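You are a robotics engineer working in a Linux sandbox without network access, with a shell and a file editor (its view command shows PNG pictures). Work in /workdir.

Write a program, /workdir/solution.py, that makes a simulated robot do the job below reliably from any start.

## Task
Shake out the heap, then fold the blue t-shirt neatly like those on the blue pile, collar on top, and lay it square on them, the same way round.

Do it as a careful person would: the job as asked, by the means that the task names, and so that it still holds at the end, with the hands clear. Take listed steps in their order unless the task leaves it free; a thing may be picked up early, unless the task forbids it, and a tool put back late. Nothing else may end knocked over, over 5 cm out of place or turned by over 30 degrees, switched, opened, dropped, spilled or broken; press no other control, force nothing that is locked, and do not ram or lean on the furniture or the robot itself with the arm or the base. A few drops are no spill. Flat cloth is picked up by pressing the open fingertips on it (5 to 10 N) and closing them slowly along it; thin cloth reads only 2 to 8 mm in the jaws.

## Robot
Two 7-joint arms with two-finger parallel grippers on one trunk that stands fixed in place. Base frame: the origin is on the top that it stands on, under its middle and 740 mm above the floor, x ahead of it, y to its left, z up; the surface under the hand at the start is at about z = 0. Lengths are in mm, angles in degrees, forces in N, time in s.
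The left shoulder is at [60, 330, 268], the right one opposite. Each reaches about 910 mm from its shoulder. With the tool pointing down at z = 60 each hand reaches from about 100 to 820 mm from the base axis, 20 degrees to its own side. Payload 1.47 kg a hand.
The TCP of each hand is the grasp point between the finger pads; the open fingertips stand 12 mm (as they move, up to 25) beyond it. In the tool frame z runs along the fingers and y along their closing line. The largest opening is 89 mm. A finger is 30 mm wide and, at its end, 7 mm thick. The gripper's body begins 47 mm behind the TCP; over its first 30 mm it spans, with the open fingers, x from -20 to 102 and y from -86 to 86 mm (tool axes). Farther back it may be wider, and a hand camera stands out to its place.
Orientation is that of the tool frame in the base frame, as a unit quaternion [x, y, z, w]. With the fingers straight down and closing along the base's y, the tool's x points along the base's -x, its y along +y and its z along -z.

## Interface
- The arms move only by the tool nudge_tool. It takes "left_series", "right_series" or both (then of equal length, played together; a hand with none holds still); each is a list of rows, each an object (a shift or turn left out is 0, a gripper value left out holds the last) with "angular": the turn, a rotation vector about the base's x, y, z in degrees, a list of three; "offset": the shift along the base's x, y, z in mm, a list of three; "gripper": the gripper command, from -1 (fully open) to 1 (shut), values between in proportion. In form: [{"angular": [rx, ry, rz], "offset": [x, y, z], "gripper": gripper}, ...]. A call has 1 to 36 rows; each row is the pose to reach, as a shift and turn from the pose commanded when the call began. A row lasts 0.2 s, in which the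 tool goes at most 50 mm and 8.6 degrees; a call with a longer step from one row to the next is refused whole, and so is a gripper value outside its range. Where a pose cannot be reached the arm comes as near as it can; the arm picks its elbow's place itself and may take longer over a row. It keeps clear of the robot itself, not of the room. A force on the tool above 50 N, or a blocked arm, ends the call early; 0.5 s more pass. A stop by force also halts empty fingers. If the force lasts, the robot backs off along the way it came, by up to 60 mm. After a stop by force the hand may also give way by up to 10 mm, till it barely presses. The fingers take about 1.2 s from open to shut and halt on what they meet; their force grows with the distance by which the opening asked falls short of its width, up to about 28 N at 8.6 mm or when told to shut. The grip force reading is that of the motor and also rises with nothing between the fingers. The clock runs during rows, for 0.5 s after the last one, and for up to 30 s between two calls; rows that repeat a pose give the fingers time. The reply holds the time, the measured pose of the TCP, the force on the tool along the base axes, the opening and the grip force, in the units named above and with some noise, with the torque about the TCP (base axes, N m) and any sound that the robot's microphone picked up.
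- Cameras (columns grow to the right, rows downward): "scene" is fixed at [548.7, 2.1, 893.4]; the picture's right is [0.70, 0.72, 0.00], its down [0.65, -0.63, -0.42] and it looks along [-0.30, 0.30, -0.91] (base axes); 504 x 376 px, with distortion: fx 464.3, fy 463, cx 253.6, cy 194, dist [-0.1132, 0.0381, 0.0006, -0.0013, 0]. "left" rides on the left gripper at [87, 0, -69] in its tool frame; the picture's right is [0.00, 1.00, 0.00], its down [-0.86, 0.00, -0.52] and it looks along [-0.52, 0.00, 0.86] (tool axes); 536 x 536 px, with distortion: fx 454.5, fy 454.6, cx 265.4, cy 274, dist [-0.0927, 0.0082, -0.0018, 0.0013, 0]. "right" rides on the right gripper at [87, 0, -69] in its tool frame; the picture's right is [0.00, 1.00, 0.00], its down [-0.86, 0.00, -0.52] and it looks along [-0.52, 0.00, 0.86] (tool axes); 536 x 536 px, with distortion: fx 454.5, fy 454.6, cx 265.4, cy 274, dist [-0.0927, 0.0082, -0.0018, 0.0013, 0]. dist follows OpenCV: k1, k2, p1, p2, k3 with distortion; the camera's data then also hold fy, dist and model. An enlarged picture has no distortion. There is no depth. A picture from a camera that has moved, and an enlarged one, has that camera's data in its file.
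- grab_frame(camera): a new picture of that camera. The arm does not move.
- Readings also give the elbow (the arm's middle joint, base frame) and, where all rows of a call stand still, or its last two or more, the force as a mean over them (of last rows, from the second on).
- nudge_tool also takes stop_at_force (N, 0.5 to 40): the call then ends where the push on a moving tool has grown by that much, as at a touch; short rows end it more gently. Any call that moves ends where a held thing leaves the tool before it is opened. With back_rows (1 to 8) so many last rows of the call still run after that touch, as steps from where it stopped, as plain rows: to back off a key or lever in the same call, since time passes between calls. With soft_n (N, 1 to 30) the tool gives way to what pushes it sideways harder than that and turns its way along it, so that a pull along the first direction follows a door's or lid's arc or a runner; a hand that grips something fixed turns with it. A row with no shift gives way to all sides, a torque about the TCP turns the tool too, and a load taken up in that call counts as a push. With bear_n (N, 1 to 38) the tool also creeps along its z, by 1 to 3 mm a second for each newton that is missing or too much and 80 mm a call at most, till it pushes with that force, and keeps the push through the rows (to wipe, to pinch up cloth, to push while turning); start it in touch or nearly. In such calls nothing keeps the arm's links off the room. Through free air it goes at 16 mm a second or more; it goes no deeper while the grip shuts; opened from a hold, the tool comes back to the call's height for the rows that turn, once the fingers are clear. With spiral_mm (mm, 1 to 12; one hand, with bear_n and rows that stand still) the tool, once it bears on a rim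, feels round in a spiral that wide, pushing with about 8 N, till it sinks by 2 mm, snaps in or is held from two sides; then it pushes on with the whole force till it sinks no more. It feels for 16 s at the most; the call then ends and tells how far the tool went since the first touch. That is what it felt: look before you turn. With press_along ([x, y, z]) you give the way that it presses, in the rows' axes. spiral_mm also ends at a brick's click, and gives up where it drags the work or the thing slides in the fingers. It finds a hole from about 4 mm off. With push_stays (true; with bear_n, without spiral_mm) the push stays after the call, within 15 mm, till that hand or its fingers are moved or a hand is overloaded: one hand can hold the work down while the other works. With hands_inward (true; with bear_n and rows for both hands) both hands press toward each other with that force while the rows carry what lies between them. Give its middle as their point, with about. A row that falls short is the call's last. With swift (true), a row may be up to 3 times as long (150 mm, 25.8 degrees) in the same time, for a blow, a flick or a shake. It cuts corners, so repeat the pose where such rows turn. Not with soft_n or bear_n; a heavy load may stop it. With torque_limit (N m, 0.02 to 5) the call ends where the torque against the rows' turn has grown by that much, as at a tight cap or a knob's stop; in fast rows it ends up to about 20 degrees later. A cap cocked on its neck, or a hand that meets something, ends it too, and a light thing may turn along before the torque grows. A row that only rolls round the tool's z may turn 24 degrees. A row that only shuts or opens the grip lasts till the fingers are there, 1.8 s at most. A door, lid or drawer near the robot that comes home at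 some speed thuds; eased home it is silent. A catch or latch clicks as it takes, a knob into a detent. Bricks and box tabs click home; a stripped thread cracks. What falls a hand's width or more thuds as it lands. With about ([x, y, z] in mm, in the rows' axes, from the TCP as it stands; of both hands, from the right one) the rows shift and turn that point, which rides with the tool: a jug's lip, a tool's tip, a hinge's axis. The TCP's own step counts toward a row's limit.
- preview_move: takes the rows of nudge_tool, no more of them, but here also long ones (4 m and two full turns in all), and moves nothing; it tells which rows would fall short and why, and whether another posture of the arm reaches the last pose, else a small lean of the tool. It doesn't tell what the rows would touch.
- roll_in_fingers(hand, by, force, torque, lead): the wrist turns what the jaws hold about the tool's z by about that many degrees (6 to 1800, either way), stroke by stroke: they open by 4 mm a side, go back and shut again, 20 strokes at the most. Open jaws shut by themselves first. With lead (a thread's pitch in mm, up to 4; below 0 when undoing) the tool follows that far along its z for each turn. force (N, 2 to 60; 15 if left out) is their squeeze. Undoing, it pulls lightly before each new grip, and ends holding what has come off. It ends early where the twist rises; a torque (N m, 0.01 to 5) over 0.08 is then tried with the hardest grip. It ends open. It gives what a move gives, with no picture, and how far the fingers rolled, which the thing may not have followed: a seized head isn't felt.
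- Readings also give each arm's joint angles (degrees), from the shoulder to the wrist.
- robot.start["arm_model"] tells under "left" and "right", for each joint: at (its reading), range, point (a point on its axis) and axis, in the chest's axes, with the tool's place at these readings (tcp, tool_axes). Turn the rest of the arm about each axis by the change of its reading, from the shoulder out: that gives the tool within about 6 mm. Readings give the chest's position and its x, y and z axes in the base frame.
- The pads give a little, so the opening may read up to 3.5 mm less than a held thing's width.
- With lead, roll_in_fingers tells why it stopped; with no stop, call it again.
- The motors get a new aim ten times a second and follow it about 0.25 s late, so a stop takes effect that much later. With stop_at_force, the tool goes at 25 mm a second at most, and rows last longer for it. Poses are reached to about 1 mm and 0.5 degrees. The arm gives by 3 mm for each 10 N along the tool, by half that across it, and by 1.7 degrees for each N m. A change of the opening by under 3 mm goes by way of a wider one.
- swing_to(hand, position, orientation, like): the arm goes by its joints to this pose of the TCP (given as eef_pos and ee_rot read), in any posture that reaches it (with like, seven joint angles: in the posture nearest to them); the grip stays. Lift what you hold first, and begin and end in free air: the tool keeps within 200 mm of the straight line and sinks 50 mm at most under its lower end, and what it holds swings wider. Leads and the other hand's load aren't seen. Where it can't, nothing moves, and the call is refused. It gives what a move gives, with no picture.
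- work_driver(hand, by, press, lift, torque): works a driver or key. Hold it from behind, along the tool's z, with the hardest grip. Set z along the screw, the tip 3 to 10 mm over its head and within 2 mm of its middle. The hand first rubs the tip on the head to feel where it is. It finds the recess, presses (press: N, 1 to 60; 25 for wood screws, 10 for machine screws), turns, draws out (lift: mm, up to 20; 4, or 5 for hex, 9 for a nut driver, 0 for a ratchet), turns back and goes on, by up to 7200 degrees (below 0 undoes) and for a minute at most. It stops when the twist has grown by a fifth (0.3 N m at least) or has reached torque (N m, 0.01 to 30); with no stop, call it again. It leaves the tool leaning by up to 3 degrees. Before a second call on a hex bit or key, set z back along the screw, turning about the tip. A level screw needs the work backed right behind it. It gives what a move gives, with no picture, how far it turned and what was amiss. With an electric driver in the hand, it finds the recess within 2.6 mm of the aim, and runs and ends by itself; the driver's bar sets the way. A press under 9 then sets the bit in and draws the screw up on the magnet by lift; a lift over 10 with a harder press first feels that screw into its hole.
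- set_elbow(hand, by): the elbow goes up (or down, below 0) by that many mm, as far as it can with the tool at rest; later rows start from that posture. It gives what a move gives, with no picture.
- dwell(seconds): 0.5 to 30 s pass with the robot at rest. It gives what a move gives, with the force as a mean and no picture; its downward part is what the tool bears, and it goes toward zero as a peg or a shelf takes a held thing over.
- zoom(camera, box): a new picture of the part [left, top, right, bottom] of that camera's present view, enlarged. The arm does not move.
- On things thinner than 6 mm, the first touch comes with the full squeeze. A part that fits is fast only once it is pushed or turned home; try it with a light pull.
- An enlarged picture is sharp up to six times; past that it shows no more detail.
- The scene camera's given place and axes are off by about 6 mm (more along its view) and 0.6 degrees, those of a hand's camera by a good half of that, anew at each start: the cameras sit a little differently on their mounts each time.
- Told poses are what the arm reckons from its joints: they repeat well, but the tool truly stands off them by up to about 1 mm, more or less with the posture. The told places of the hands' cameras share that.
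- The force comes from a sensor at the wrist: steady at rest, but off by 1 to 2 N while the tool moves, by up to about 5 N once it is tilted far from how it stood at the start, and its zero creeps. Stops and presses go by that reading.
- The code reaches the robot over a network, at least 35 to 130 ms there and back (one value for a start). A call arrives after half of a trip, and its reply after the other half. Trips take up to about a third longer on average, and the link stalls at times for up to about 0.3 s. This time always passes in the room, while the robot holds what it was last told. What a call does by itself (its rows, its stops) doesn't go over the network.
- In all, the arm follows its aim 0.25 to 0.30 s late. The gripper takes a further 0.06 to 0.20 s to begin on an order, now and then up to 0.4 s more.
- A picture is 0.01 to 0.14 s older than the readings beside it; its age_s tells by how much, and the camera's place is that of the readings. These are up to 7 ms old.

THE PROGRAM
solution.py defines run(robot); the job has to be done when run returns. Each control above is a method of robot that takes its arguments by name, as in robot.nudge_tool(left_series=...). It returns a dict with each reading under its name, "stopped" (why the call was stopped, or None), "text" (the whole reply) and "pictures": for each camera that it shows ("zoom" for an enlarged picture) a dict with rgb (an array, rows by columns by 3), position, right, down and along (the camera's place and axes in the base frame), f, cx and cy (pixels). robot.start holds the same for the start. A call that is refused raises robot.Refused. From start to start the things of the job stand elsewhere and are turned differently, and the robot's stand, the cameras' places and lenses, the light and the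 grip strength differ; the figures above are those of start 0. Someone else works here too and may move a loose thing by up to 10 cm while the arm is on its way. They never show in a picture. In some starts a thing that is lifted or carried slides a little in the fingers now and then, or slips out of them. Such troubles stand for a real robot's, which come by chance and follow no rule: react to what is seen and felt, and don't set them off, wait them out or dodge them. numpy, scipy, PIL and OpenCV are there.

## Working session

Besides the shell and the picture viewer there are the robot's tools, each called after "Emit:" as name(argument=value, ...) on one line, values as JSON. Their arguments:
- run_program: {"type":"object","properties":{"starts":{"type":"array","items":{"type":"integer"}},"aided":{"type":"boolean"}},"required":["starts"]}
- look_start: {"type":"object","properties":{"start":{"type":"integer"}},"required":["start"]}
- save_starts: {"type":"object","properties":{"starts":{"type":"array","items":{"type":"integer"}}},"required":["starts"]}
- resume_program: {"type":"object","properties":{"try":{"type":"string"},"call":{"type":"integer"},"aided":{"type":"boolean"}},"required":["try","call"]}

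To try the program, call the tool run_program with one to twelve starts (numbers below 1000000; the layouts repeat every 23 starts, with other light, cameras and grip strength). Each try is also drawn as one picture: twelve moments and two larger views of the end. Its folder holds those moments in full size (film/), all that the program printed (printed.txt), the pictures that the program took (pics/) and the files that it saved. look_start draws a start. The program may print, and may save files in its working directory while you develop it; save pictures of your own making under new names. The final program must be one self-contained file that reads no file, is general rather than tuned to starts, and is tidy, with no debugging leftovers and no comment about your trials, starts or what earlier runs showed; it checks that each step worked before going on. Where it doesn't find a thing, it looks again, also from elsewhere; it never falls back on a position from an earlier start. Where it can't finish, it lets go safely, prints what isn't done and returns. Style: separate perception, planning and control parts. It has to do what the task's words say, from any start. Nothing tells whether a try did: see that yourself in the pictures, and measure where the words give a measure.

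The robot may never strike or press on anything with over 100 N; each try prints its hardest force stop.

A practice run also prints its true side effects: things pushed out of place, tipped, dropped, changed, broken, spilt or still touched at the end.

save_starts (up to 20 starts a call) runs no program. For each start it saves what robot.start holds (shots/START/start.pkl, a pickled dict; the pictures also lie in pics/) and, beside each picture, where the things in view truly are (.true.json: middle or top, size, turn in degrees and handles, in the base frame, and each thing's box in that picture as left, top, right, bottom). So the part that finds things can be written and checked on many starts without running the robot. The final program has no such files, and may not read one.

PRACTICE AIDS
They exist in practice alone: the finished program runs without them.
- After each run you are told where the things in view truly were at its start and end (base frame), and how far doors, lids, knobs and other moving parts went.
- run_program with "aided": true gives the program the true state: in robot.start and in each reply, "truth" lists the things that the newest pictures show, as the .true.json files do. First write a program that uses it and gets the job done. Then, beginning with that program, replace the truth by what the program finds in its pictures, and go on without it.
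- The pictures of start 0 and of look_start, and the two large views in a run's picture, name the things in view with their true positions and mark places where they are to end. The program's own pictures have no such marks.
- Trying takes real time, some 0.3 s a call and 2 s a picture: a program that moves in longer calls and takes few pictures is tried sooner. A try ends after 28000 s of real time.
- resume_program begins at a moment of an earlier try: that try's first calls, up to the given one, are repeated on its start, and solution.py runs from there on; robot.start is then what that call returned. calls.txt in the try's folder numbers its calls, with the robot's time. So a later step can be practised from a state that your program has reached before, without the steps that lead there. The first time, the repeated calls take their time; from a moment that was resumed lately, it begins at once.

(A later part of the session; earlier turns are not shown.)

```bash
cd /workdir/dev; cat parts/d_cloth.py
```

```text
# ---------------------------------------------------------------------------------------------------
# Planning: the cloth
# ---------------------------------------------------------------------------------------------------

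PINCH_GAP = 34.0
PINCH_HEIGHT = 6.0
HEM_GRIP = 142.0
SLEEVE_GRIP = 250.0
FOLD_GRIP = 14.0

# Paths of the hands as (s, z) in the frame where the shirt is to lie.
HANG, HANG_SHAKEN = (230, 425), (90, 395)
LAY = [(90, 345), (400, 35), (420, 10)]
RAISE = (230, 475)
FLING = [(270, 465), (-10, 465), (-10, 465), (120, 355), (400, 45), (425, 10)]
SHORT_FLING = [(270, 465), (70, 465), (70, 465), (140, 345), (400, 45), (425, 10)]


@dataclass
class Workplace:
    """Where the shirt is to lie, and on which side of it (+1 or -1 in t) the left hand works."""
    frame: Frame
    left_side: int
    margin: float
    outline: np.ndarray


class Room:
    """A quick planar model of where cloth may lie and of where a hand can work."""

    def __init__(self, planner, pile, things):
        self.arms, self.table, self.pile = planner.arms, planner.table, pile
        self.things = cKDTree(np.vstack([things, [(1e4, 1e4)]]))
        self.posts = [arm.shoulder[:2] for arm in self.arms.values()] + [MAST.centres[0, :2]]
        self.pile_hand = min(HANDS, key=lambda hand: norm(pile.centre - self.arms[hand].shoulder[:2]))

    def margin(self, points):
        return np.min([self.table.inside(points) - 10, self.pile.distance(points) - 10,
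                       self.things.query(points, distance_upper_bound=150)[0] - 30]
                      + [norm(points - post) - 75 for post in self.posts], 0)

    def reach(self, hand, xy, z):
        arm = self.arms[hand]
        base = arm.shoulder[:2]
        radius = norm(xy - base)
        outward = (xy - base) / radius[:, None]
        out, up = radius - arm.wrist_aside, z + 25 + arm.wrist_behind - arm.shoulder[2]
        span = np.hypot(out, up)
        bend = np.arccos(np.clip((arm.upper_arm ** 2 + span ** 2 - arm.forearm ** 2) / (2 * arm.upper_arm * span), -1, 1))
        elbow = base + outward * (arm.upper_arm * np.cos(np.arctan2(up, out) + bend))[:, None]
        return np.min([arm.upper_arm + arm.forearm - 10 - span, radius - 215,
                       self.table.wall_distance(xy) - 85, self.table.wall_distance(base + outward * out[:, None]) - 125,
                       self.table.wall_distance(elbow) - 120, self.beside(hand, xy, MAST.centres[0, :2]) - 85,
                       norm(xy - MAST.centres[0, :2]) - 125,
                       norm(xy - self.arms[other(hand)].shoulder[:2]) - 170], 0)

    def beside(self, hand, xy, points):
        """How far points lie from the line between a shoulder and its hand."""
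        base = self.arms[hand].shoulder[:2]
        share = np.clip(((points - base) * (xy - base)).sum(-1) / norm(xy - base) ** 2, 0, 1)
        return norm(base + share[:, None] * (xy - base) - points)


class WorkplaceFinder:
    """Rates all places and headings on the table."""

    def __init__(self, room):
        self.arms, self.room = room.arms, room
        middles = np.stack(np.meshgrid(np.arange(100, 700, 20.0), np.arange(-500, 500, 20.0)), -1).reshape(-1, 2)
        middles = middles[room.table.inside(middles) > 200]
        self.angles = np.repeat(np.arange(0, 360, 7.5), len(middles))
        self.origins = np.tile(middles, (48, 1)) - SHIRT_LENGTH / 2 * direction(self.angles)

    def at(self, s, t):
        return self.origins + s * direction(self.angles) + t * direction(self.angles + 90)

    def both(self, left, right, z):
        """The margin with the two hands at (s, t) places, their arms not crossed."""
        left, right = self.at(*left), self.at(*right)
        apart = np.minimum(self.room.beside("left", left, right), self.room.beside("right", right, left))
        (lx, ly), (rx, ry) = (left - self.arms["right"].shoulder[:2]).T, (right - self.arms["right"].shoulder[:2]).T
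        (ax, ay), (bx, by) = (left - self.arms["left"].shoulder[:2]).T, (right - self.arms["left"].shoulder[:2]).T
        crossed = (rx * ly - ry * lx < 0) & (bx * ay - by * ax < 0)
        return np.min([self.room.reach("left", left, z), self.room.reach("right", right, z), np.where(crossed, -200, apart - 100)], 0)

    def either(self, moves):
        """The margin of two-handed moves (first place, second place, z), whichever hand takes which."""
        return np.maximum(np.min([self.both(a, b, z) for a, b, z in moves], 0),
                          np.min([self.both(b, a, z) for a, b, z in moves], 0))

    def free(self, outline):
        points = [self.at(s, t) for share in (1, 0.4) for s, t in densify(outline * [1.0, share], 60 / share)]
        return self.room.margin(np.array(points)).min(0)

    def best(self, outline, margins, half_span, path):
        """The best place with the left hand on either side, the better first; a far worse one is left out."""
        places, room = [], self.free(outline)
        for side in (1, -1):
            rated = np.array([room] + margins + [self.both((s, side * half_span), (s, -side * half_span), z) for s, z in path])
            i = np.argmin(np.exp(-np.clip(rated, -300, 300) / 15).sum(0))
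            frame = Frame(self.origins[i], self.angles[i])
            places.append(Workplace(frame, side, float(rated[:, i].min()), frame.world(outline)))
        places.sort(key=lambda place: -place.margin)
        return [place for place in places if place.margin > min(-10.0, places[0].margin - 10)]

    def for_shaking(self):
        outline = np.array([(120, -170), (430, -260), (430, 260), (120, 170)])
        return self.best(outline, [], SLEEVE_GRIP, [HANG, HANG_SHAKEN] + LAY)

    def for_folding(self):
        to_pile = self.room.pile.frame.at(-150, 0) - self.at(225, 0)
        facing_pile = -(to_pile * direction(self.angles)).sum(-1) / np.maximum(norm(to_pile), 150)
        margins = [self.room.reach(self.room.pile_hand, self.at(225, 0), 0), 30 + 25 * facing_pile,
                   self.either([((s, 72), (s, -72), 10) for s in (425, 40)])]
        margins += [self.either([((120, side * 225), (415, side * 150), 0), ((120, -side * 50), (415, 0), 10)])
                    for side in (1, -1)]
        return self.best(OUTLINE, margins, HEM_GRIP, [RAISE] + FLING)


@dataclass
class Grip:
    """Where to pinch: the place, the heading from the edge into the cloth, the opening and the tips' height.

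    The hand creeps inward as it shuts, by as much as the inner finger is not to pull at the top layer.
    """
    xy: np.ndarray
    inward: float
    gap: float = PINCH_GAP
    z: float = PINCH_HEIGHT
    lean: tuple = (0.0, 0.0)
    creep: float = 0.0

    def pose(self, xy=None, z=None, turn=0.0, gap=0.0):
        return fingertips(self.xy if xy is None else xy, self.z if z is None else z, self.inward + turn, gap, self.lean)


def with_leans(grips):
    """The grips as they are, then with the hands leaning to either side, which gains room and reach."""
    for leans in sorted(itertools.product((0, 18, -18), repeat=len(grips)), key=np.count_nonzero):
        yield [replace(grip, lean=lean * direction(grip.inward + 90)) for grip, lean in zip(grips, leans)]


def approach_steps(grips):
    return [Step(tuple(g.pose(z=HOVER - 20, gap=g.gap) for g in grips)), Step(tuple(g.pose(gap=g.gap) for g in grips))]


def release_steps(last, gap, wipes=()):
    """Open, stroke the edges flat along the wipes, and rise."""
    steps = [Step(tuple(p.moved(gap=gap) for p in last.poses), least_rows=3)]
    pairs = list(itertools.zip_longest(steps[0].poses, wipes, fillvalue=np.zeros(2)))
    if wipes:
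        steps.append(Step(tuple(p.moved(wipe, 15, gap=gap) for p, wipe in pairs)))
    return steps + [Step(tuple(p.moved(1.5 * wipe, max(90, HOVER - p.position[2]), gap=gap) for p, wipe in pairs))]


def end_grips(patch):
    """Grips at the two ends of the cloth."""
    axis = np.linalg.eigh(np.cov(patch.points.T))[1][:, 1]
    return [Grip(patch.extreme(sign * axis, 12), heading(-sign * axis)) for sign in (1, -1)]


def corner_grips(patch, dice):
    """Pairs of grips at corners, in an order of chance that favours those that a hem or a seam may join."""
    def unlike_hem(pair):
        length = norm(pair[0].xy - pair[1].xy)
        hollow = np.abs(patch.depth_at(np.linspace(pair[0].xy, pair[1].xy, 9))).max()
        return abs(length - 290) + 2 * min(hollow, 60) + dice.uniform(0, 120)

    inward = [(p, heading(patch.points[norm(patch.points - p) < 45].mean(0) - p)) for p in patch.corners()]
    pairs = itertools.combinations([Grip(p + 8 * direction(way), way) for p, way in inward], 2)
    return sorted(([a, b] for a, b in pairs if 200 < norm(a.xy - b.xy) < 2 * SLEEVE_GRIP), key=unlike_hem)[:4]


class Carry:
    """Poses of two grips, the left hand's first, that hold the shirt between them across a workplace."""

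    def __init__(self, grips, place):
        self.grips, self.place = grips, place
        line = grips[0].xy - grips[1].xy
        self.middle, self.half = grips[0].xy - line / 2, norm(line) / 2
        self.line = 90 + wrap(heading(line) - 90)
        self.turn = 90 + wrap(place.frame.angle + 90 * place.left_side - 90) - self.line

    def step(self, middle, z, share=1.0, **options):
        arm = self.half * direction(self.line + share * self.turn)
        grips = [replace(grip, lean=np.multiply(grip.lean, 1 - share)) for grip in self.grips]
        return Step(tuple(grip.pose(middle + sign * arm, z, share * self.turn) for grip, sign in zip(grips, (1, -1))),
                    **options)

    def through(self, path, **options):
        return [self.step(self.place.frame.at(s, 0), z, **options) for s, z in path]

    def shake(self):
        return self.through([HANG_SHAKEN, HANG_SHAKEN, HANG, HANG] * 3, pace=149.0, swift=True)


@dataclass
class Fold:
    """Pinched edges carried inward by their travels, on arcs about the crease, and drawn apart to stay taut."""
    grips: list
    travels: list
    landing: float
    tension: float = 0.0
    reaching: float = 0.0

    @property
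    def wipes(self):
        return [18.0 * direction(grip.inward) for grip in self.grips]

    def leaning(self):
        return [replace(self, grips=grips) for grips in with_leans(self.grips)]

    def parts(self):
        return [replace(self, grips=[grip], travels=[travel]) for grip, travel in zip(self.grips, self.travels)]

    def steps(self, deeper=(0.0, 0.0)):
        """The steps, for pinches that were set so much deeper into the cloth than planned."""
        steps, apart = [], self.tension * unit(self.grips[0].xy - self.grips[-1].xy)
        for angle in (30, 60, 90, 120, 150, 170, 180):
            poses = []
            for grip, travel, depth, sign in zip(self.grips, self.travels, deeper, (1, -1)):
                ahead = depth + 14 + (travel - 2 * depth - 14) * (1 - np.cos(np.radians(angle))) / 2
                rise = (travel - 6) / 2 * np.sin(np.radians(angle)) * (0.85 if travel > 200 else 1.0)
                xy = grip.xy + ahead * direction(grip.inward) + sign * apart * min(1.0, angle / 60)
                lean = grip.lean + self.reaching * angle / 180 * direction(grip.inward)
                poses.append(replace(grip, lean=lean).pose(xy, rise + self.landing * angle / 180))
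            steps.append(Step(tuple(poses), least_rows=2))
        return steps


def sleeve_fold(patch, frame):
    """Fold the sleeves that lie out in along the side seams."""
    grips, travels = [], []
    for side in (1, -1):
        deep = frame.local(patch.view.xy[patch.depth > 11]) * [1, side]
        upper = deep[deep[:, 0] < 230]
        s, t = upper[upper[:, 1] > upper[:, 1].max() - 8].mean(0)
        if t > SHIRT_HALF_WIDTH + 22:
            grips.append(Grip(frame.at(s, side * t), frame.angle - 90 * side))
            travels.append(2 * (t - SHIRT_HALF_WIDTH) - 16 + np.interp(t, (180, 225), (20, 0)))
    print("sleeves", [frame.local(g.xy).round().tolist() for g in grips])  # dbg
    return Fold(grips, travels, 12.0)


def side_fold(patch, frame, side, width):
    """Fold a side in by its shoulder and its hem corner, toward a strip of a width that tapers to the hem."""
    inward = frame.angle - 90 * side
    hem = edge_along(patch, frame.at(300, side * 130), frame.angle) + 300
    shoulder, corner = [(s, edge_along(patch, frame.at(s, 0), inward + 180) - 10) for s in (110, hem - 25)]
    opposite = np.mean([edge_along(patch, frame.at(s, 0), inward) for s in (110, 180, 250)])
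    crease = width / 2 + (np.clip(width / 2 - opposite, -8, 8) if opposite < 120 else 0.0)
    return Fold([Grip(frame.at(s, side * t), inward) for s, t in (shoulder, corner)],
                [2 * (shoulder[1] - crease) - 7, corner[1] + SHIRT_HALF_WIDTH - 2 * crease - 24], 12.0)


def half_folds(patch, strip):
    """Ways to fold a strip by its shoulders over its hem; the hands lean apart and ahead to get room."""
    frame, sides = strip.frame, (1, -1)
    for reaching, lean in itertools.product((0, 12, 24), (11, 17)):
        t = min(72.0, strip.width / 2 - 13)
        starts = [100 - edge_along(patch, frame.at(100, side * t), frame.angle + 180, 6) + 14 for side in sides]
        grips = [Grip(frame.at(s, side * t), frame.angle, 44.0, 8.0, -side * lean * frame.across)
                 for s, side in zip(starts, sides)]
        yield Fold(grips, [strip.length - 2 * s for s in starts], 24.0, 6.0, reaching)


def turning_steps(grips):
    """Lift a flat shirt by grips at one side and lay it down in the same place on its other face."""
    return [Step(tuple(grip.pose(grip.xy + ahead * direction(grip.inward), z) for grip in grips))
            for ahead, z in ((0, 60), (190, 430), (70, 345), (340, 35), (360, 10))]


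class Tow:
    """Draws a folded shirt by its fold over the table and up onto the pile, from the collar's end.

    It is never let hang, for its sides would spring open. Like a trailer it turns about a point behind the hand.
    """

    TRAIL = 150.0
    HEIGHT = 35.0

    def __init__(self, bundle, pile):
        self.bundle, self.pile, frame = bundle, pile, bundle.frame
        xy = frame.at(bundle.length - FOLD_GRIP, 0)
        self.at_pile = pile.distance(xy) < 40
        self.grip = Grip(xy, frame.angle + 180, 44.0, 9.0 + self.at_pile * (pile.height + 8), creep=18.0)

    def track(self, run_up, lead_out, lead_in):
        """The turning point's frames on a Bezier curve from where it lies to a place before the pile."""
        start, goal = self.grip.xy - self.TRAIL * self.bundle.frame.along, self.pile.frame.at(-run_up, 0)
        knots = np.array([start, start + lead_out * self.bundle.frame.along, goal - lead_in * self.pile.frame.along, goal])
        k = np.linspace(0, 1, 200)[:, None]
        points = np.hstack([(1 - k) ** 3, 3 * k * (1 - k) ** 2, 3 * k * k * (1 - k), k ** 3]) @ knots
        headings = [self.bundle.frame.angle, *map(heading, np.diff(points, axis=0)[1:]), self.pile.frame.angle]
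        angles = np.degrees(np.unwrap(np.radians(headings)))
        progress = np.r_[0, np.cumsum(norm(np.diff(points, axis=0)) / 50 + np.abs(np.diff(angles)) / 15)]
        picks = np.linspace(0, progress[-1], int(progress[-1]) + 2)
        return [Frame(np.array([x, y]), angle)
                for x, y, angle in zip(*(np.interp(picks, progress, values) for values in (*points.T, angles)))]

    def tracks(self, room):
        """Tracks, first those with clear ground, easy reach, little turning and a straight run at the pile."""
        if self.at_pile:
            return [[]]
        body = Box(Frame(np.array([self.TRAIL + FOLD_GRIP - self.bundle.length, 0]), 0), self.bundle.length - 40, self.bundle.width)
        outline, rated = densify(body.corners(), 60), []
        for run_up, *leads in itertools.product((70, 100, 140, 180, 220, 280), *[(15, 60, 110, 160, 220, 320)] * 2):
            frames = self.track(run_up, *leads)
            turns = np.abs(np.diff([frame.angle for frame in frames]))
            twisting = np.maximum(0, turns - 0.6 * norm(np.diff([frame.origin for frame in frames], axis=0))).sum()
            ground = room.margin(np.vstack([frame.world(outline) for frame in frames[1:-3] or frames])).min()
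            reach = room.reach(room.pile_hand, np.array([frame.at(self.TRAIL, 0) for frame in frames]), self.HEIGHT).min()
            rated.append((twisting + 0.3 * turns.sum() + 0.6 * max(0, 180 - run_up) - 4 * min(0.0, ground + 10) - 6 * min(0.0, reach - 10), frames))
        return [frames for _, frames in sorted(rated, key=lambda option: option[0])[:8]]

    def steps_onto_pile(self, track):
        """The steps along a track and over the pile; the last one sets the fold down."""
        start, pile = self.bundle.frame.angle, self.pile
        path = [(frame.at(self.TRAIL, 0), frame.angle - start) for frame in track]
        turn = path[-1][1] if path else wrap(pile.frame.angle - start)
        now = pile.frame.local(path[-1][0] if path else self.grip.xy)[0]
        end = (pile.length + self.bundle.length) / 2 - FOLD_GRIP
        path += [(pile.frame.at(s, 0), turn) for s in (-30, 70) if s > now + 15]
        heights = [np.interp(pile.distance(xy), (-70, 30, 130), (pile.height + 80, pile.height + 60, self.HEIGHT)) for xy, _ in path]
        return [Step((self.grip.pose(xy, z, yaw),), 28.0) for (xy, yaw), z in zip(path, heights)] + [
            Step((self.grip.pose(pile.frame.at(max(now, end - 25), 0), pile.height + 45, turn),), 25.0),
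            Step((self.grip.pose(pile.frame.at(end, 0), pile.height + 20, turn),), 15.0)]

    def steps_along(self, track):
        """The steps along a track that ends on the table."""
        start, last = self.bundle.frame.angle, track[-1]
        return [Step((self.grip.pose(frame.at(self.TRAIL + ahead, 0), z, frame.angle - start),), 28.0)
                for frame, ahead, z in [(frame, 0, self.HEIGHT) for frame in track] + [(last, 15, 14.0)]]


def smoothing_steps(frame, z, gaps, drift=0.0):
    """The fingertips at a frame's origin, opening across it and drifting aside by a share of that."""
    return [Step((fingertips(frame.at(0, drift * (gap - gaps[0])), z, frame.angle + 90, gap),)) for gap in gaps]
```

```bash
cd /workdir/dev; sed -n 1,260p parts/f_job.py
```

```text
# ---------------------------------------------------------------------------------------------------
# The job
# ---------------------------------------------------------------------------------------------------

class Job:
    """Each stage looks at the shirt, does one thing to it and names the stage that comes next."""

    ROUNDS = 70

    def __init__(self, robot):
        self.robot = robot
        self.planner = ArmPlanner(robot.start)
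        self.hands = Hands(robot, self.planner)
        self.ground = Ground()
        self.pile = self.region = self.patch = self.frame = self.workplaces = None
        self.shakes = self.sleeve_folds = self.smoothings = 0
        self.flung = self.on_pile = False
        self.open_sides = ()
        self.dice = np.random.default_rng(0)

    def run(self):
        stage, setbacks = self.survey, 0
        for _ in range(self.ROUNDS):
            try:
                stage, setbacks = stage(), 0
            except Setback as setback:
                print(f"Setback: {setback}")
                self.let_go()
                setbacks += 1
                if setbacks == 3 and stage != self.survey:
                    stage, setbacks = self.start_over("the last step failed three times"), 0
            if stage is None:
                return True
        return False

    def start_over(self, reason):
        print(f"Starting over: {reason}.")
        self.flung = False
        self.shakes += 1
        return self.take_off if self.on_pile else self.spread

    # Looking

    def view(self, region, height=0.0, cell=2.0):
        hand, goals = self.planner.viewpoint(region, self.hands.stances())
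        self.hands.travel(goals)
        self.hands.set_gaps({hand: OPEN})
        shot, half = self.hands.shot(hand), np.ptp(region, axis=0).max() / 2 + 110
        self.ground.add(shot)
        return hand, TopView(shot, (region.min(0) + region.max(0)) / 2, half, height, cell)

    def look_round(self):
        """Pictures all round, for which only the wrists turn."""
        shots = [self.hands.shot(camera) for camera in ("scene",) + HANDS]
        for hand in HANDS:
            arm, joints = self.planner.arms[hand], self.hands.stances()[hand].joints
            rolls = sorted(wrap(joints[6] + np.array([120.0, 240.0])).clip(-165, 165), key=lambda r: abs(r - joints[6]))
            for roll in rolls:
                self.hands.swing(hand, arm.stance(np.r_[joints[:6], roll]))
                shots.append(self.hands.shot(hand))
        for shot in shots:
            self.ground.add(shot)
        return shots

    def ground_in(self, view, with_pile=False):
        """The part of a view that shows the table, without the pile unless that is asked for."""
        allowed = self.planner.table.inside(view.xy) > -20
        if self.pile is not None and not with_pile:
            share = (self.pile.height - view.height) / (view.camera[2] - view.height)
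            on_top = view.xy + share * (view.camera[:2] - view.xy)
            allowed &= (self.pile.distance(view.xy) > 18) & (self.pile.distance(on_top) > 18)
        return allowed

    def cloth_in(self, view, with_pile=False):
        return view.patches(self.ground_in(view, with_pile))

    def survey(self):
        shots = self.look_round()
        self.planner.table = find_table(shots)
        print("table", [(round(heading(n)), round(o)) for n, o in self.planner.table.edges], len(self.planner.table.walls))  # dbg
        patches = [p for shot in shots for p in self.cloth_in(TopView(shot, (400, 100), 650, 30.0, 2.5))]
        piles = [box for box in map(folded_shirt, patches) if box is not None]
        if not piles:
            piles = [Box(Frame(p.emblem.mean(0) - [110, 0], 0), 220, 220, 30.0)
                     for p in sorted(patches, key=lambda p: -len(p.emblem))[:1] if len(p.emblem) > 100]
        if not piles:
            self.look_elsewhere()
            raise Setback("the pile is not in sight")
        self.pile = piles[0]
        self.measure_pile(with_height=True)
        self.region = self.search(shots)
        return self.spread

    def look_elsewhere(self):
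        stances = self.hands.stances()
        for hand in HANDS:
            places = self.planner.resting_places(hand, stances[hand])
            self.hands.travel({hand: places[min(len(places) - 1, 6)]} if places else {})

    def search(self, shots):
        """The region of the largest piece of cloth, other than the pile, that the shots show."""
        patches = [p for shot in shots for p in self.cloth_in(TopView(shot, (400, 100), 650, 10.0, 4.0))]
        if not patches:
            self.look_elsewhere()
            raise Setback("the shirt is not in sight")
        return surroundings(max(patches, key=lambda p: p.area * (1.0 if p.whole else 0.5)).outline, 35)

    def measure_pile(self, with_height=False):
        for margin in (45, 130):
            hand, view = self.view(densify(self.pile.corners(margin), 50), self.pile.height, 1.5)
            found = [p for p in self.cloth_in(view, with_pile=True) if p.whole and folded_shirt(p)]
            if found:
                break
        else:
            raise Setback("the pile is not where it was")
        patch = min(found, key=lambda p: norm(p.centre - self.pile.centre))
        if with_height:
            patch = self.at_true_height(hand, patch)
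        self.pile, self.workplaces = folded_shirt(patch), None
        print("pile", self.pile.centre.round(), round(self.pile.frame.angle, 1), round(self.pile.length), round(self.pile.width), round(self.pile.height))  # dbg

    def at_true_height(self, hand, patch):
        """The pile's patch redrawn at its own height, which a second view from beside the first gives."""
        def redrawn(shot, height):
            found = self.cloth_in(TopView(shot, patch.centre, 220, height, 1.5), with_pile=True)
            found = [p for p in found if 0.8 < len(p.emblem) / len(patch.emblem) < 1.25]
            if not found:
                raise Setback("the pile could not be measured")
            return min(found, key=lambda p: norm(p.centre - patch.centre))

        self.hands.follow([Step({hand: self.planner.beside(hand, self.hands.stances(), self.hands.pose(hand))})])
        height = emblem_height(patch, redrawn(self.hands.shot(hand), patch.view.height))
        return redrawn(patch.view.shot, height)

    def shirt(self):
        """The shirt as it lies now."""
        for attempt in range(4):
            if self.patch is not None:
                break
            if self.region is None:
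                self.region = self.search(self.look_round())
            patches = self.cloth_in(self.view(self.region, 4.0)[1])
            if not patches:
                self.region = None
            elif patches[0].whole or attempt == 3:
                self.patch, self.region = patches[0], surroundings(patches[0].outline, 35)
            else:
                self.region = surroundings(patches[0].outline, 60)
        if self.patch is None:
            raise Setback("the shirt is not in sight")
        return self.patch

    def room(self):
        return Room(self.planner, self.pile, self.ground.things(self.planner.table))

    def places(self):
        """The workplaces for shaking and for folding, on ground that has been seen to be clear."""
        for _ in range(3 if self.workplaces is None else 0):
            finder = WorkplaceFinder(self.room())
            self.workplaces = {"shake": finder.for_shaking(), "fold": finder.for_folding()}
            regions = [surroundings(places[0].outline, 30) for places in self.workplaces.values()]
            print("places", len(self.ground.things(self.planner.table)), [(p.frame.origin.round().tolist(), p.frame.angle, round(p.margin)) for ps in self.workplaces.values() for p in ps], [round(self.ground.share_unseen(r), 2) for r in regions])  # dbg
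            unseen = max(regions, key=self.ground.share_unseen)
            if self.ground.share_unseen(unseen) < 0.12:
                break
            self.view(unseen)
        return self.workplaces

    # Handling

    def best_of(self, options):
        """Of (grips, steps, hands, extra) options, the first that can be done with ease, else the easiest."""
        best = None
        for grips, steps, choices, extra in options:
            plan = self.planner.plan(approach_steps(grips) + steps + release_steps(steps[-1], 30.0),
                                     self.hands.stances(), choices)
            print("  plan", plan.hands, plan.turns, round(max(plan.margin, -999)))  # dbg
            if plan.margin > -8 and (best is None or plan.margin > best[1].margin):
                best = grips, plan, extra
            if plan.margin > 5:
                break
        return best

    def set_out(self, plan, gaps):
        """Bring the plan's hands to their first stances, and an idle one out of their way."""
        goals = dict(zip(plan.hands, plan.stances))
        for idle in set(HANDS) - set(plan.hands):
            now = self.hands.stances()[idle]
            goals[idle], room = self.planner.out_of_the_way([now] + self.planner.resting_places(idle, now), plan.swept.gap_to)
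            if room < -10:
                raise Setback(f"the {idle} arm cannot get out of the way")
        self.hands.set_gaps(dict(zip(plan.hands, gaps)))
        self.hands.travel(goals)

    def grasp(self, grips, plan):
        """Bring the hands over the grips, see that the cloth is still there, and pinch it."""
        patch, self.patch = self.shirt(), None
        self.set_out(plan, [grip.gap for grip in grips])
        for hand, grip in zip(plan.hands, grips):
            view = TopView(self.hands.shot(hand), grip.xy, 70, patch.view.height)
            if differs(patch, view, self.ground_in(view, self.on_pile) & (norm(view.xy - grip.xy) < 60)):
                self.region = surroundings(patch.outline, 100)
                raise Setback("the cloth has been moved")
        return self.hands.take(plan.assign(approach_steps(grips))[1].poses, dict(zip(plan.hands, grips)))

    def let_go(self):
        """Lower what the hands hold, open them and lift them clear."""
        self.patch = None
        shut = [hand for hand in HANDS if self.hands.gaps[hand] < 10]
        poses = {hand: self.hands.pose(hand) for hand in shut if self.hands.opening(hand) > Hands.HOLDING}
        try:
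            if poses:
                floor = {hand: 45 + self.pile.height * (self.pile.distance(p.position[:2]) < 40) for hand, p in poses.items()}
                self.region = None
                self.hands.follow([Step({hand: p.moved(z=min(0.0, floor[hand] - p.position[2])) for hand, p in poses.items()})])
        except Setback as setback:
            print(f"Setback: {setback}")
        try:
            self.hands.set_gaps({hand: PINCH_GAP for hand in shut})
            self.hands.rise()
        except Setback as setback:
            print(f"Setback: {setback}")

    # Spreading

    def spread(self):
        self.places()
        patch = self.shirt()
        hem = find_hem(patch) if self.shakes else None
        print("spread: area", round(patch.area / 1000), "hem", hem and round(hem[1]), "print", patch.shows_print())  # dbg
        if hem is None:
            self.shake_out(patch)
        elif not (self.flung and self.lies_flat(patch, hem[0])):
            self.fling(patch, *hem)
        elif patch.shows_print():
            self.turn_over(patch)
        else:
            self.open_sides, self.sleeve_folds = (1, -1), 0
            return self.fold_sleeves
        return self.spread

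    def lies_flat(self, patch, hem):
        length = -hem.local(patch.outline)[:, 0].min()
        self.frame, misfit = fit_shirt(patch, Frame(hem.at(-length, 0), hem.angle))
        print("  flat? length", round(length), "misfit", round(misfit, 1), self.frame)  # dbg
        return misfit < 5.0 and length > SHIRT_LENGTH - 45

    def shake_out(self, patch):
        """Take the cloth at two places, draw it taut, shake it and lay it down."""
        heaped = patch.area < 45000
        pairs = ([] if heaped or self.shakes < 2 else corner_grips(patch, self.dice)) + [end_grips(patch)]

        def options():
            leaning = list(with_leans(pairs[-1]))[1:]
            for pair, place, order in itertools.product(pairs + leaning, self.places()["shake"], (1, -1)):
                carry = Carry(pair[::order], place)
                lift = [carry.step(carry.middle, 125, 0.0)]
                carry.half = min(carry.half + 60 * heaped, SLEEVE_GRIP)
                lift += carry.through([HANG])
                carry.half = SLEEVE_GRIP
```

```bash
cd /workdir/dev; sed -n 261,500p parts/f_job.py
```

```text
                yield carry.grips, lift + carry.through([HANG]) + carry.shake() + carry.through(LAY), [HANDS], (lift, carry)

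        found = self.best_of(options())
        if found is None:
            return self.drag(pairs[-1])
        grips, plan, (lift, carry) = found
        self.grasp(grips, plan)
        self.shakes, self.flung = self.shakes + 1, False
        self.hands.follow(plan.assign(lift))
        self.hands.check_hold(HANDS)
        carry.half = SLEEVE_GRIP + 20
        self.hands.follow(plan.assign(carry.through([HANG], pace=20.0)), stop_at_force=3)
        carry.half = min(SLEEVE_GRIP + 5, norm(self.hands.pose("left").position - self.hands.pose("right").position) / 2)
        self.hands.follow(plan.assign(carry.shake() + carry.through(LAY)))
        self.hands.release(HANDS, 30.0)
        self.region = carry.place.frame.world(densify(np.array([(90, -190), (460, -300), (460, 300), (90, 190)]), 50))

    def drag(self, ends):
        """Draw the end of the cloth that is nearer to the workplace toward it."""
        middle = self.places()["fold"][0].frame.at(230, 0)
        centre = self.patch.centre

        def options():
            for grip in sorted(ends, key=lambda g: norm(g.xy - middle)):
                way = unit(middle - centre) * np.clip(norm(middle - centre) - 60, 80, 220)
                steps = [Step((grip.pose(z=40),)), Step((grip.pose(grip.xy + way, 30),)), Step((grip.pose(grip.xy + way, 12),))]
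                yield [grip], steps, None, (steps, way)

        found = self.best_of(options())
        if found is None:
            raise Setback("the cloth is out of reach")
        grips, plan, (steps, way) = found
        outline = self.patch.outline
        self.grasp(grips, plan)
        self.hands.follow(plan.assign(steps))
        self.hands.release(plan.hands, 30.0)
        self.region = surroundings(np.vstack([outline, outline + way]), 35)

    def fling(self, patch, hem, width):
        """Take the hem by its corners, shake the shirt and throw it out on its front."""
        corners = [Grip(hem.at(edge_along(patch, hem.at(-60, t), hem.angle) - 60 - 8, t), hem.angle + 180)
                   for t in (width / 2 - 18, 18 - width / 2)]
        face_down = -1 if patch.shows_print() else 1

        def options(flip):
            for pair, path, place in itertools.product(with_leans(corners), (FLING, SHORT_FLING), self.places()["fold"]):
                carry = Carry(pair[::flip * place.left_side], place)
                lift = [carry.step(carry.middle, 60, 0.0)]
                carry.half = min(carry.half + 4, HEM_GRIP)
                lift += [carry.step(place.frame.at(RAISE[0], 0), 225, 0.5)] + carry.through([RAISE])
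                throw = carry.through(path, pace=140.0, swift=True)
                yield carry.grips, lift + throw, [HANDS], (place, lift, throw)

        found = self.best_of(options(face_down)) or self.best_of(options(-face_down))
        if found is None:
            return self.shake_out(patch)
        grips, plan, (place, lift, throw) = found
        self.grasp(grips, plan)
        self.hands.follow(plan.assign(lift))
        self.hands.check_hold(HANDS)
        self.hands.follow(plan.assign(throw))
        self.hands.release(HANDS, 30.0)
        self.flung = True
        self.region = surroundings(place.frame.world(OUTLINE), 35)

    def turn_over(self, patch):
        folds = [fold for side in (1, -1) for fold in side_fold(patch, self.frame, side, self.pile.width).leaning()]
        found = self.best_of((fold.grips, turning_steps(fold.grips), None, None) for fold in folds)
        if found is None:
            return self.shake_out(patch)
        grips, plan, _ = found
        self.grasp(grips, plan)
        self.flung = False
        self.hands.follow(plan.assign(turning_steps(grips)))
        self.hands.release(plan.hands, 30.0)

    # Folding

    def fold(self, folds, by_parts=()):
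        """Do the first of the folds that is in reach; failing that, the parts one after the other."""
        found = self.best_of((fold.grips, fold.steps(), None, fold) for fold in folds)
        if found is not None:
            grips, plan, fold = found
            self.hands.follow(plan.assign(fold.steps(self.grasp(grips, plan))))
            self.hands.release(plan.hands, 22.0, fold.wipes)
        elif by_parts:
            for part in by_parts:
                self.fold(part.leaning())
        else:
            raise Setback("the edge to be folded is out of reach")

    def still_flat(self, patch):
        self.frame, misfit = fit_shirt(patch, self.frame, self.open_sides)
        print("side: misfit", round(misfit, 1), self.frame)  # dbg
        return misfit < 8 and not patch.shows_print()

    def fold_sleeves(self):
        patch = self.shirt()
        if not self.still_flat(patch):
            return self.start_over("the shirt no longer lies flat")
        fold = sleeve_fold(patch, self.frame)
        if not fold.grips:
            return self.fold_side
        self.sleeve_folds += 1
        if self.sleeve_folds > 3:
            return self.start_over("a sleeve does not stay folded in")
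        self.fold([fold], fold.parts())
        return self.fold_sleeves

    def fold_side(self):
        patch = self.shirt()
        if not self.still_flat(patch):
            return self.start_over("the shirt no longer lies flat")
        fold = side_fold(patch, self.frame, self.open_sides[0], self.pile.width + 3)
        self.fold(fold.leaning(), fold.parts())
        self.open_sides = self.open_sides[1:]
        return self.fold_side if self.open_sides else self.fold_half

    def fold_half(self):
        patch = self.shirt()
        strip = fit_box(patch, self.frame.angle)
        frame = strip.frame
        print("half: strip", round(strip.length), round(strip.width), "out", round(strip.distance(patch.outline).max()), [(s, round(edge_along(patch, frame.at(s, 0), frame.angle + 90)), round(edge_along(patch, frame.at(s, 0), frame.angle - 90))) for s in (60, 130, 200, 300, 400)])  # dbg
        flaw = shape_flaw(patch, strip, self.pile, SHIRT_LENGTH)
        if flaw:
            return self.start_over(flaw)
        self.fold(half_folds(patch, strip))
        self.region = densify(Box(Frame(frame.at(strip.length / 2, 0), frame.angle), strip.length / 2, strip.width).corners(50), 50)
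        return self.transfer

    # Stacking

    def transfer(self):
        self.measure_pile()
        patch = self.shirt()
        bundle = folded_shirt(patch)
        if bundle is None:
            print("transfer: none")  # dbg
            return self.start_over("the last fold went awry")
        print("transfer: bundle", round(bundle.length), round(bundle.width), "out", round(bundle.distance(patch.outline).max()), "emblem", len(patch.emblem) and bundle.frame.local(patch.emblem.mean(0)).round(), len(patch.emblem) * 4)  # dbg
        flaw = shape_flaw(patch, bundle, self.pile, self.pile.length + 6)
        if flaw:
            return self.start_over(flaw)
        self.tow(bundle)
        return self.inspect if self.on_pile else self.transfer

    def tow(self, bundle):
        """Draw the folded shirt onto the pile, or a part of the way if that takes more than one grip."""
        tow = Tow(bundle, self.pile)
        tracks = tow.tracks(self.room())

        def best(ways):
            return self.best_of(([tow.grip], steps, None, steps) for steps in ways)

        whole = best(map(tow.steps_onto_pile, tracks))
        found = whole or best(tow.steps_along(track[:len(track) // parts])
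                              for parts in (2, 3, 5) for track in tracks if len(track) > 3 * parts)
        if found is None:
            raise Setback("the pile is out of reach")
        grips, plan, steps = found
        self.grasp(grips, plan)
        self.hands.follow(plan.assign(steps[:-1]))
        self.hands.check_hold(plan.hands)
        self.hands.follow(plan.assign(steps[-1:]), stop_at_force=2.5)
        end = steps[-1].poses[0]
        ahead = Frame(end.position[:2], end.yaw - 90)
        self.hands.release(plan.hands, 35.0)
        self.region = densify(replace(bundle, frame=Frame(ahead.at(FOLD_GRIP - bundle.length, 0), ahead.angle)).corners(50), 50)
        self.on_pile, self.smoothings = whole is not None, 0

    def pile_top(self):
        """The cloth that lies on the pile, together with the pile."""
        for margin in (45, 150):
            view = self.view(densify(self.pile.corners(margin), 50), self.pile.height + 18, 1.5)[1]
            patches = [p for p in self.cloth_in(view, with_pile=True) if p.depth_at(self.pile.centre[None])[0] > 0]
            if patches and (patches[0].whole or margin > 45):
                return patches[0]
        raise Setback("the pile is not where it was")

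    def inspect(self):
        patch = self.pile_top()
        stacking = Stacking.of(patch, self.pile)
        if stacking is None:
            return self.start_over("the print does not show")
        box, local = fit_box(patch, self.pile.frame.angle), self.pile.frame.local(patch.outline)  # dbg
        print("inspect: box", round(box.length), round(box.width), round(box.frame.angle - self.pile.frame.angle, 1), "s", local[:, 0].min().round(), (local[:, 0].max() - self.pile.length).round(), "t", (local[:, 1].min() + self.pile.width / 2).round(), (local[:, 1].max() - self.pile.width / 2).round(), "emblem", stacking.emblem.round(), round(len(patch.emblem) * 2.25), "slack", round(stacking.slack), "skew", round(stacking.skew))  # dbg
        if stacking.slack > 4 and stacking.overhang < 24 and self.smoothings < 2:
            self.smooth(stacking)
            return self.inspect
        return self.start_over(stacking.flaw()) if stacking.flaw() else None

    def smooth(self, stacking):
        """Set the fingertips lightly on both sides of the ridge and spread them, more to the side that has room."""
        frame = Frame(self.pile.frame.world(stacking.emblem + [25 * self.smoothings - 25, 0]), self.pile.frame.angle)
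        floor, gap = self.pile.height + 6, np.interp(stacking.slack, (4, 12), (56, 32))
        self.smoothings += 1
        rehearsal = smoothing_steps(frame, HOVER - 20, [gap]) + smoothing_steps(frame, floor, [gap, OPEN])
        plan = self.planner.plan(rehearsal, self.hands.stances())
        if plan.margin < 0:
            return
        hand = plan.hands[0]
        self.set_out(plan, [gap])
        self.hands.follow(plan.assign(smoothing_steps(frame, floor + 42, [gap])))
        touch = plan.assign([replace(rehearsal[1], pace=10.0)])
        self.hands.follow(touch, stop_at_force=2)
        z = floor + self.hands.pose(hand).position[2] - touch[0].poses[hand].position[2]
        print("  contact", round(z - floor))  # dbg
        self.hands.follow(plan.assign(smoothing_steps(frame, z, [*np.arange(gap, OPEN, 6), OPEN, OPEN, OPEN],
                                                      np.clip(-stacking.aside / 20, -0.4, 0.4))))
        self.hands.rise()

    def take_off(self):
        """Lift the shirt off the pile by its near end and lay it on the table."""
        self.patch = self.pile_top()
        pile, middle = self.pile, self.places()["shake"][0].frame.at(260, 0)
        end = self.patch.extreme(-pile.frame.along, 15) + 12 * pile.frame.along
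        grip = Grip(end, pile.frame.angle, 44.0, 9.0 + (pile.height + 8) * (pile.distance(end) < 30))
        before = pile.frame.at(-120, 0)
        beyond = middle + 120 * unit(middle - before)
        steps = [Step((grip.pose(xy, z),)) for xy, z in ((end, 250), (before, 420), (middle, 380), (beyond, 30))]
        found = self.best_of([([grip], steps, None, None)])
        if found is None:
            raise Setback("the pile is out of reach")
        plan = found[1]
        self.grasp([grip], plan)
        self.hands.follow(plan.assign(steps))
        self.hands.check_hold(plan.hands)
        self.hands.release(plan.hands, 30.0)
        self.on_pile = False
        self.measure_pile()
        self.region = surroundings(np.array([middle]), 230)
        return self.spread


def run(robot):
    if not Job(robot).run():
        print("Not done: the shirt does not lie neatly folded on the pile.")
```

```bash
cd /workdir/dev; cat sim.py; cat devrun.py variant.py ed.py; ls; cat ../solution.py
```

```text
"""sim.py layouts... : whole job on the fake robot with drawn pictures and scripted cloth"""
from mock import *
import builtins,io,sys
WOOD,BLUE=(190,150,100),(45,95,135)
class World(Fake):
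    def __init__(s,n,seed):
        st,pl,pile,heap=layout(n); super().__init__(st,pl); s.log=False; s.rng=np.random.default_rng(seed); s.pile=replace(pile,height=34); s.table=pl.table
        c=np.array(heap['corners'])[:,:2]; m=c.mean(0); a=heading(c[0]-c[1]); k=direction(np.arange(0,360,20))*[120,70]
        s.cloth=(Frame(m,a),k,None,8); s.out=[]; s.gap={h:4 for h in HANDS}
    def layer(s,fr,poly,emb):
        im=np.zeros((1000,1000,4),np.uint8); P=lambda p:np.round((fr.world(p)+[700,1000])/2*16).astype(np.int32)
        cv2.fillPoly(im,[P(poly)],BLUE+(255,),cv2.LINE_8,4)
        if emb is not None:
            e,sg=emb; cv2.fillPoly(im,[P(47*direction(np.arange(0,360,10))+[e,0])],(235,130,40,255),cv2.LINE_8,4)
            cv2.fillPoly(im,[P(np.array([(e+sg*58,-50),(e+sg*76,-50),(e+sg*76,50),(e+sg*58,50)]))],(215,215,210,255),cv2.LINE_8,4)
        return im
    def grab_frame(s,camera):
        pic=dict(s.start['pictures'][camera]); pic['dist']=np.zeros(5); pic['fy']=pic['f']
        if camera!='scene':
            a=s.st[camera].axes; tip=np.radians(CAMERA_TILT)
            pic.update(position=s.st[camera].tcp+a@CAMERA_IN_TOOL,right=a[:,1],down=a@[-np.cos(tip),0,-np.sin(tip)],along=a@[-np.sin(tip),0,np.cos(tip)])
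        h,w=pic['rgb'].shape[:2]; u,v=np.meshgrid(np.arange(w),np.arange(h)); pos=np.array(pic['position'],float)
        ray=np.array(pic['along'])+((u-pic['cx'])/pic['f'])[...,None]*np.array(pic['right'])+((v-pic['cy'])/pic['f'])[...,None]*np.array(pic['down'])
        at=lambda z:pos[:2]+ray[...,:2]*((z-pos[2])/np.minimum(ray[...,2],-1e-3))[...,None]
        xy=at(0); im=np.zeros((h,w,3),np.uint8); im[:]=(70,68,66); im[s.table.inside(xy)>0]=WOOD; im[s.table.wall_distance(xy)<0]=(180,178,172)
        p=s.pile; L=[(s.cloth[:3],s.cloth[3]),((p.frame,p.frame.local(p.corners()),(118,1)),p.height)]
        for args,z in sorted(L,key=lambda l:l[1]):
            q=((at(z)+[700,1000])/2).astype(np.float32); l=cv2.remap(s.layer(*args),q[...,0],q[...,1],cv2.INTER_NEAREST); im[l[...,3]>0]=l[l[...,3]>0,:3]
        pic['rgb']=im; return {'pictures':{camera:pic}}
    def dwell(s,seconds): return s.reply()
    def jitter(s,fr,d,a): return Frame(fr.origin+s.rng.normal(0,d,2),fr.angle+s.rng.normal(0,a))
def rect(a,b,w): return np.array([(a,-w/2),(b,-w/2),(b,w/2),(a,w/2)],float)
def script(R,J):
    def after(name,f):
        o=getattr(J,name)
        def g(*a):
            n=len(R.rel); r=o(*a)
            if len(R.rel)>n and not R.done: f(*a); R.done=True
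            return r
        setattr(J,name,g)
    R.rel=[]; R.done=False; orel=J.hands.release
    def rel(hands,*a): R.rel.append([R.st[h].tcp[:2] for h in hands]); R.done=False; orel(hands,*a)
    J.hands.release=rel
    def placeof(kind):
        m=np.mean(R.rel[-1],0); return min(J.workplaces[kind],key=lambda p:norm(p.frame.at(420,0)-m)).frame
    def shaken(*a):
        f=R.jitter(placeof('shake'),10,5); half=np.array([(0,50),(15,250),(90,200),(110,158),(330,152)]); R.cloth=(Frame(f.at(435,0),f.angle+180),np.vstack([half,half[::-1]*[1,-1]]),(110,1) if R.rng.random()<.5 else None,4); R.out.append('SHAKE'+'ud'[not R.cloth[2]])
    def flat(patch,hem,w):
        ls=min(J.workplaces['fold'],key=lambda p:norm(p.frame.at(420,0)-np.mean(R.rel[-1],0))).left_side; down=np.sign(hem.local(R.took)[1])==(-1 if R.cloth[2] else 1)*ls
        R.cloth=(R.jitter(Frame(placeof('fold').at(-2,0),placeof('fold').angle),8,2.5),OUTLINE.astype(float),None if down else (122,1),4); R.w=[250,250]; R.out.append('FLING')
    def over(*a): R.cloth=(R.jitter(R.cloth[0],15,5),R.cloth[1],None,4); R.out.append('OVER')
    op=J.hands.pinch
    def pinch(g): R.took=R.st['left'].tcp[:2]; op(g)
    J.hands.pinch=pinch
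    def folded(*a):
        fr,poly,_,z=R.cloth; pts=fr.local(np.array(R.rel[-1]))
        if R.stage=='fold_half': R.cloth=(Frame(fr.at(445,0),fr.angle+180),rect(0,222,184),(124,1),8); return
        if R.stage=='fold_sleeves':
            for p in pts: R.w[int(p[1]<0)]=162
        elif pts[:,0].max()>300: R.w[int(J.open_sides[0]<0)]=90
        p=densify(OUTLINE,8); R.cloth=(fr,np.c_[p[:,0],np.clip(p[:,1],-R.w[1],R.w[0])],None,4)
    def towed(b):
        if J.on_pile: R.cloth=(R.pile.frame,rect(-3,221,184),(121,1),52)
        else:
            h=[h for h in HANDS if norm(R.st[h].tcp[:2]-R.rel[-1][0])<5][0]; a=heading(R.st[h].axes[:2,1]); a=min((a,a+180),key=lambda x:abs(wrap(x-heading(R.rel[-1][0]-J.region.mean(0))))); R.cloth=(Frame(R.rel[-1][0]-208*direction(a),a),)+R.cloth[1:]
    def dragged(e): R.cloth=(Frame(R.rel[-1][0]-80*unit(R.rel[-1][0]-R.cloth[0].origin),heading(R.rel[-1][0]-R.cloth[0].origin)),)+R.cloth[1:]
    def off(): R.cloth=(Frame(R.rel[-1][0],R.rng.uniform(0,360)),direction(np.arange(0,360,20))*[120,70],None,8)
    for n,f in (('drag',dragged),('shake_out',shaken),('fling',flat),('turn_over',over),('fold',folded),('tow',towed)): after(n,f)
    om=J.measure_pile
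    def mp(**k):
        if R.stage=='take_off' and not R.done: off(); R.done=True
        return om(**k)
    J.measure_pile=mp
    for n in ('survey','spread','fold_sleeves','fold_side','fold_half','transfer','inspect','take_off'):
        def w(n=n,o=getattr(J,n)):
            R.stage=n; R.out.append(n.replace('fold_','')); R.trouble(R,J,n); return o()
        setattr(J,n,w)
def go(n,seed,verbose=False,trouble=lambda R,J,n:None,rounds=18):
    R=World(n,seed); R.trouble=trouble; J=Job(R); script(R,J); J.ROUNDS=rounds; t=time.time()
    def pr(*a):
        x=' '.join(map(str,a))
        if verbose: builtins.print(x)
        if x.startswith(('Setback','Starting','Not')): R.out.append('<'+x[:60]+'>')
    ob=J.best_of
    def bo(o,**k):
        b=ob(o,**k); R.out+=['[none]'] if b is None else [f'[{b[1].margin:.0f}]'] if b[1].margin<5 else []; return b
    J.best_of=bo; main.print=pr; main.find_table=lambda shots:R.table
    ok=J.run(); builtins.print(f'L{n} s{seed}',ok,f'{time.time()-t:.0f}s t{R.t:.0f} min{R.minm:.0f}',' '.join(R.out),flush=True); return R,J
if __name__=='__main__':
    v='-v' in sys.argv; seed=int(sys.argv[1])
    for n in [int(x) for x in sys.argv[2:] if x!='-v'] or range(23): go(n,seed,v)
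import os,time,builtins,traceback,shutil,numpy as np
shutil.copy('/workdir/dev/main.py','main_used.py')
import main
T0=time.time()
def log(*a):
    with open('log.txt','a') as f: builtins.print(*a,file=f)
main.print=lambda *a:log('>>',*a)
def runno(): return int(os.getcwd().split('/')[-1].split('_')[0])
def startno(): return int(os.getcwd().split('start')[-1].split('_')[0])
class Proxy:
    def __init__(s,r): s.r=r; s.start=r.start; s.Refused=r.Refused; s.n=0; s.seen=None; s.tr(r.start)
    def tr(s,l):
        for t in l.get('truth',[]) or []:
            if t['name']=='blue t-shirt':
                k={k:v for k,v in t.items() if k not in('name','box')}
                if k!=s.seen: log('   T',k); s.seen=k
            elif t['name']=='folded blue t-shirt' and t['centre'][2]>25:
                k=(t['centre'],t['yaw'])
                if k!=getattr(s,'pile',None) if 'pile' in s.__dict__ else True: log('   P',k); s.pile=k
    def __getattr__(s,name):
        f=getattr(s.r,name)
        def call(**kw):
            s.n+=1
            try: l=f(**kw)
            except s.r.Refused as e: log(f'#{s.n} {name} REFUSED {e}'); raise
            if name=='grab_frame': log(f'#{s.n} [{time.time()-T0:.0f}] look',kw['camera']); s.tr(l); return l
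            extra=[x[:200] for x in l['text'].split('\n') if not any(x.startswith(k) for k in('hardest','stops so','left_','right_','time','chest','left joints','right joints'))]
            rows=len(kw.get('left_series') or kw.get('right_series') or [])
            st=' '.join(f"{h[0]}{[int(x) for x in l[h+'_eef_pos']]} g{l[h+'_finger_gap']} F{np.linalg.norm(l[h+'_wrist_force']):.0f}" for h in('left','right'))
            j=''
            if name=='swing_to': j=f" {kw['hand'][0]} dq{np.abs(np.array(l[kw['hand']+'_joint angles'])-kw['like']).max():.0f} {[int(x) for x in l[kw['hand']+'_joint angles']]}"
            if extra: j+=f" J{l['left_joint angles']}{l['right_joint angles']}"
            log(f"#{s.n} [{time.time()-T0:.0f}] t={l['time']} {name[:5]} {rows or ''} {[k for k in kw if k in('swift','bear_n','stop_at_force')] or ''} {st}{j} {extra or ''}")
            return l
        return call
def run(robot):
    try:
        import variant; variant.apply(main,runno(),startno(),log)
        main.run(Proxy(robot))
    except variant.Stop: pass
    except Exception: log(traceback.format_exc()); builtins.print(traceback.format_exc()[-300:])
import numpy as np,os,re,pickle
class Stop(BaseException): pass
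def job_from(m,robot,src,start,call):
    from main import Job,Table,Box,Frame,direction,wrap,heading,surroundings,OUTLINE
    T=open(f'/workdir/runs/{src}/log.txt').read(); T=T[:T.index(f'#{call+1} ')] if f'#{call+1} ' in T else T
    st=pickle.load(open(f'/workdir/shots/{start%23}/start.pkl','rb'))
    for k in('arm_model',):
        if k not in robot.start: robot.start[k]=st[k]
    robot.start['pictures']={**st['pictures'],**robot.start.get('pictures',{})}
    J=Job(robot)
    E=eval(re.findall(r'>> table (\[.*\])',T)[-1]); E=[(direction(a),o) for a,o in E]
    J.planner.table=Table(E,[e for e in E if abs(wrap(heading(e[0])+45))<5] or [E[0]])
    x,y,a,l,w,h=map(float,re.findall(r'>> pile \[\s*(\S+)\s+(\S+)\] (\S+) (\S+) (\S+) (\S+)',T)[-1])
    J.pile=Box(Frame(np.array([x,y])-l/2*direction(a),a),l,w,h)
    f=re.findall(r'>> +(?:side:|flat\?) .*array\(\[\s*(\S+)\s*,\s*(\S+?)\s*\]\), angle=np.float64\((\S+)\)\)',T)[-1]
    J.frame=Frame(np.array([float(f[0]),float(f[1])]),float(f[2])); J.shakes=1; J.flung=True; J.open_sides=(1,-1)
    J.region=surroundings(J.frame.world(OUTLINE),35)
    J.ground.things=lambda t:np.zeros((0,2)); J.ground.share_unseen=lambda p:0
    return J
def apply(m,run,start,log):
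    m.Job.ROUNDS=18
    if os.path.exists('/workdir/dev/resume.py'):
        env={}; exec(open('/workdir/dev/resume.py').read(),env)
        def go(robot):
            J=job_from(m,robot,env['SRC'],start,env['CALL']); env['go'](J)
        m.run=go
    elif os.path.exists('/workdir/dev/vary.py'):
        env={}; exec(open('/workdir/dev/vary.py').read(),env); env['vary'](m,start,log)
def sub(f,a,b,n=1):
    f='/workdir/dev/parts/'+{'a':'a_head.py','b':'b_perception.py','c':'c_arms.py','d':'d_cloth.py','e':'e_control.py','f':'f_job.py'}[f]
    s=open(f).read(); assert s.count(a)>=1,(f,a[:80]); assert n==0 or s.count(a)==1,('many',a[:80]); open(f,'w').write(s.replace(a,b))
__pycache__
build.sh
creases.py
ctl.py
devrun.py
drawlay.py
e1.py
e2.py
e3.py
e4.py
ed.py
exp.py
expt.py
fitik.py
geo.py
kin.py
last.py
layouts.py
lib.py
looks.py
main.py
mock.py
mock2.py
mont.py
ov.py
parts
parts_flip
parts_v35
parts_v41
rep.py
resume_old.py
seq.py
sheet.py
sheet2.py
sides.py
sim.py
t_col.py
t_flat.py
t_h.py
t_heap.py
t_l3.py
t_l3b.py
t_l3c.py
t_m.py
t_mast.py
t_min.py
t_p2.py
t_pile.py
t_r2.py
t_route.py
t_table.py
t_terms.py
t_wall.py
t_why.py
towtest.py
truth.py
variant.py
import sys; sys.path.insert(0,'/workdir/dev')
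from devrun import run
```

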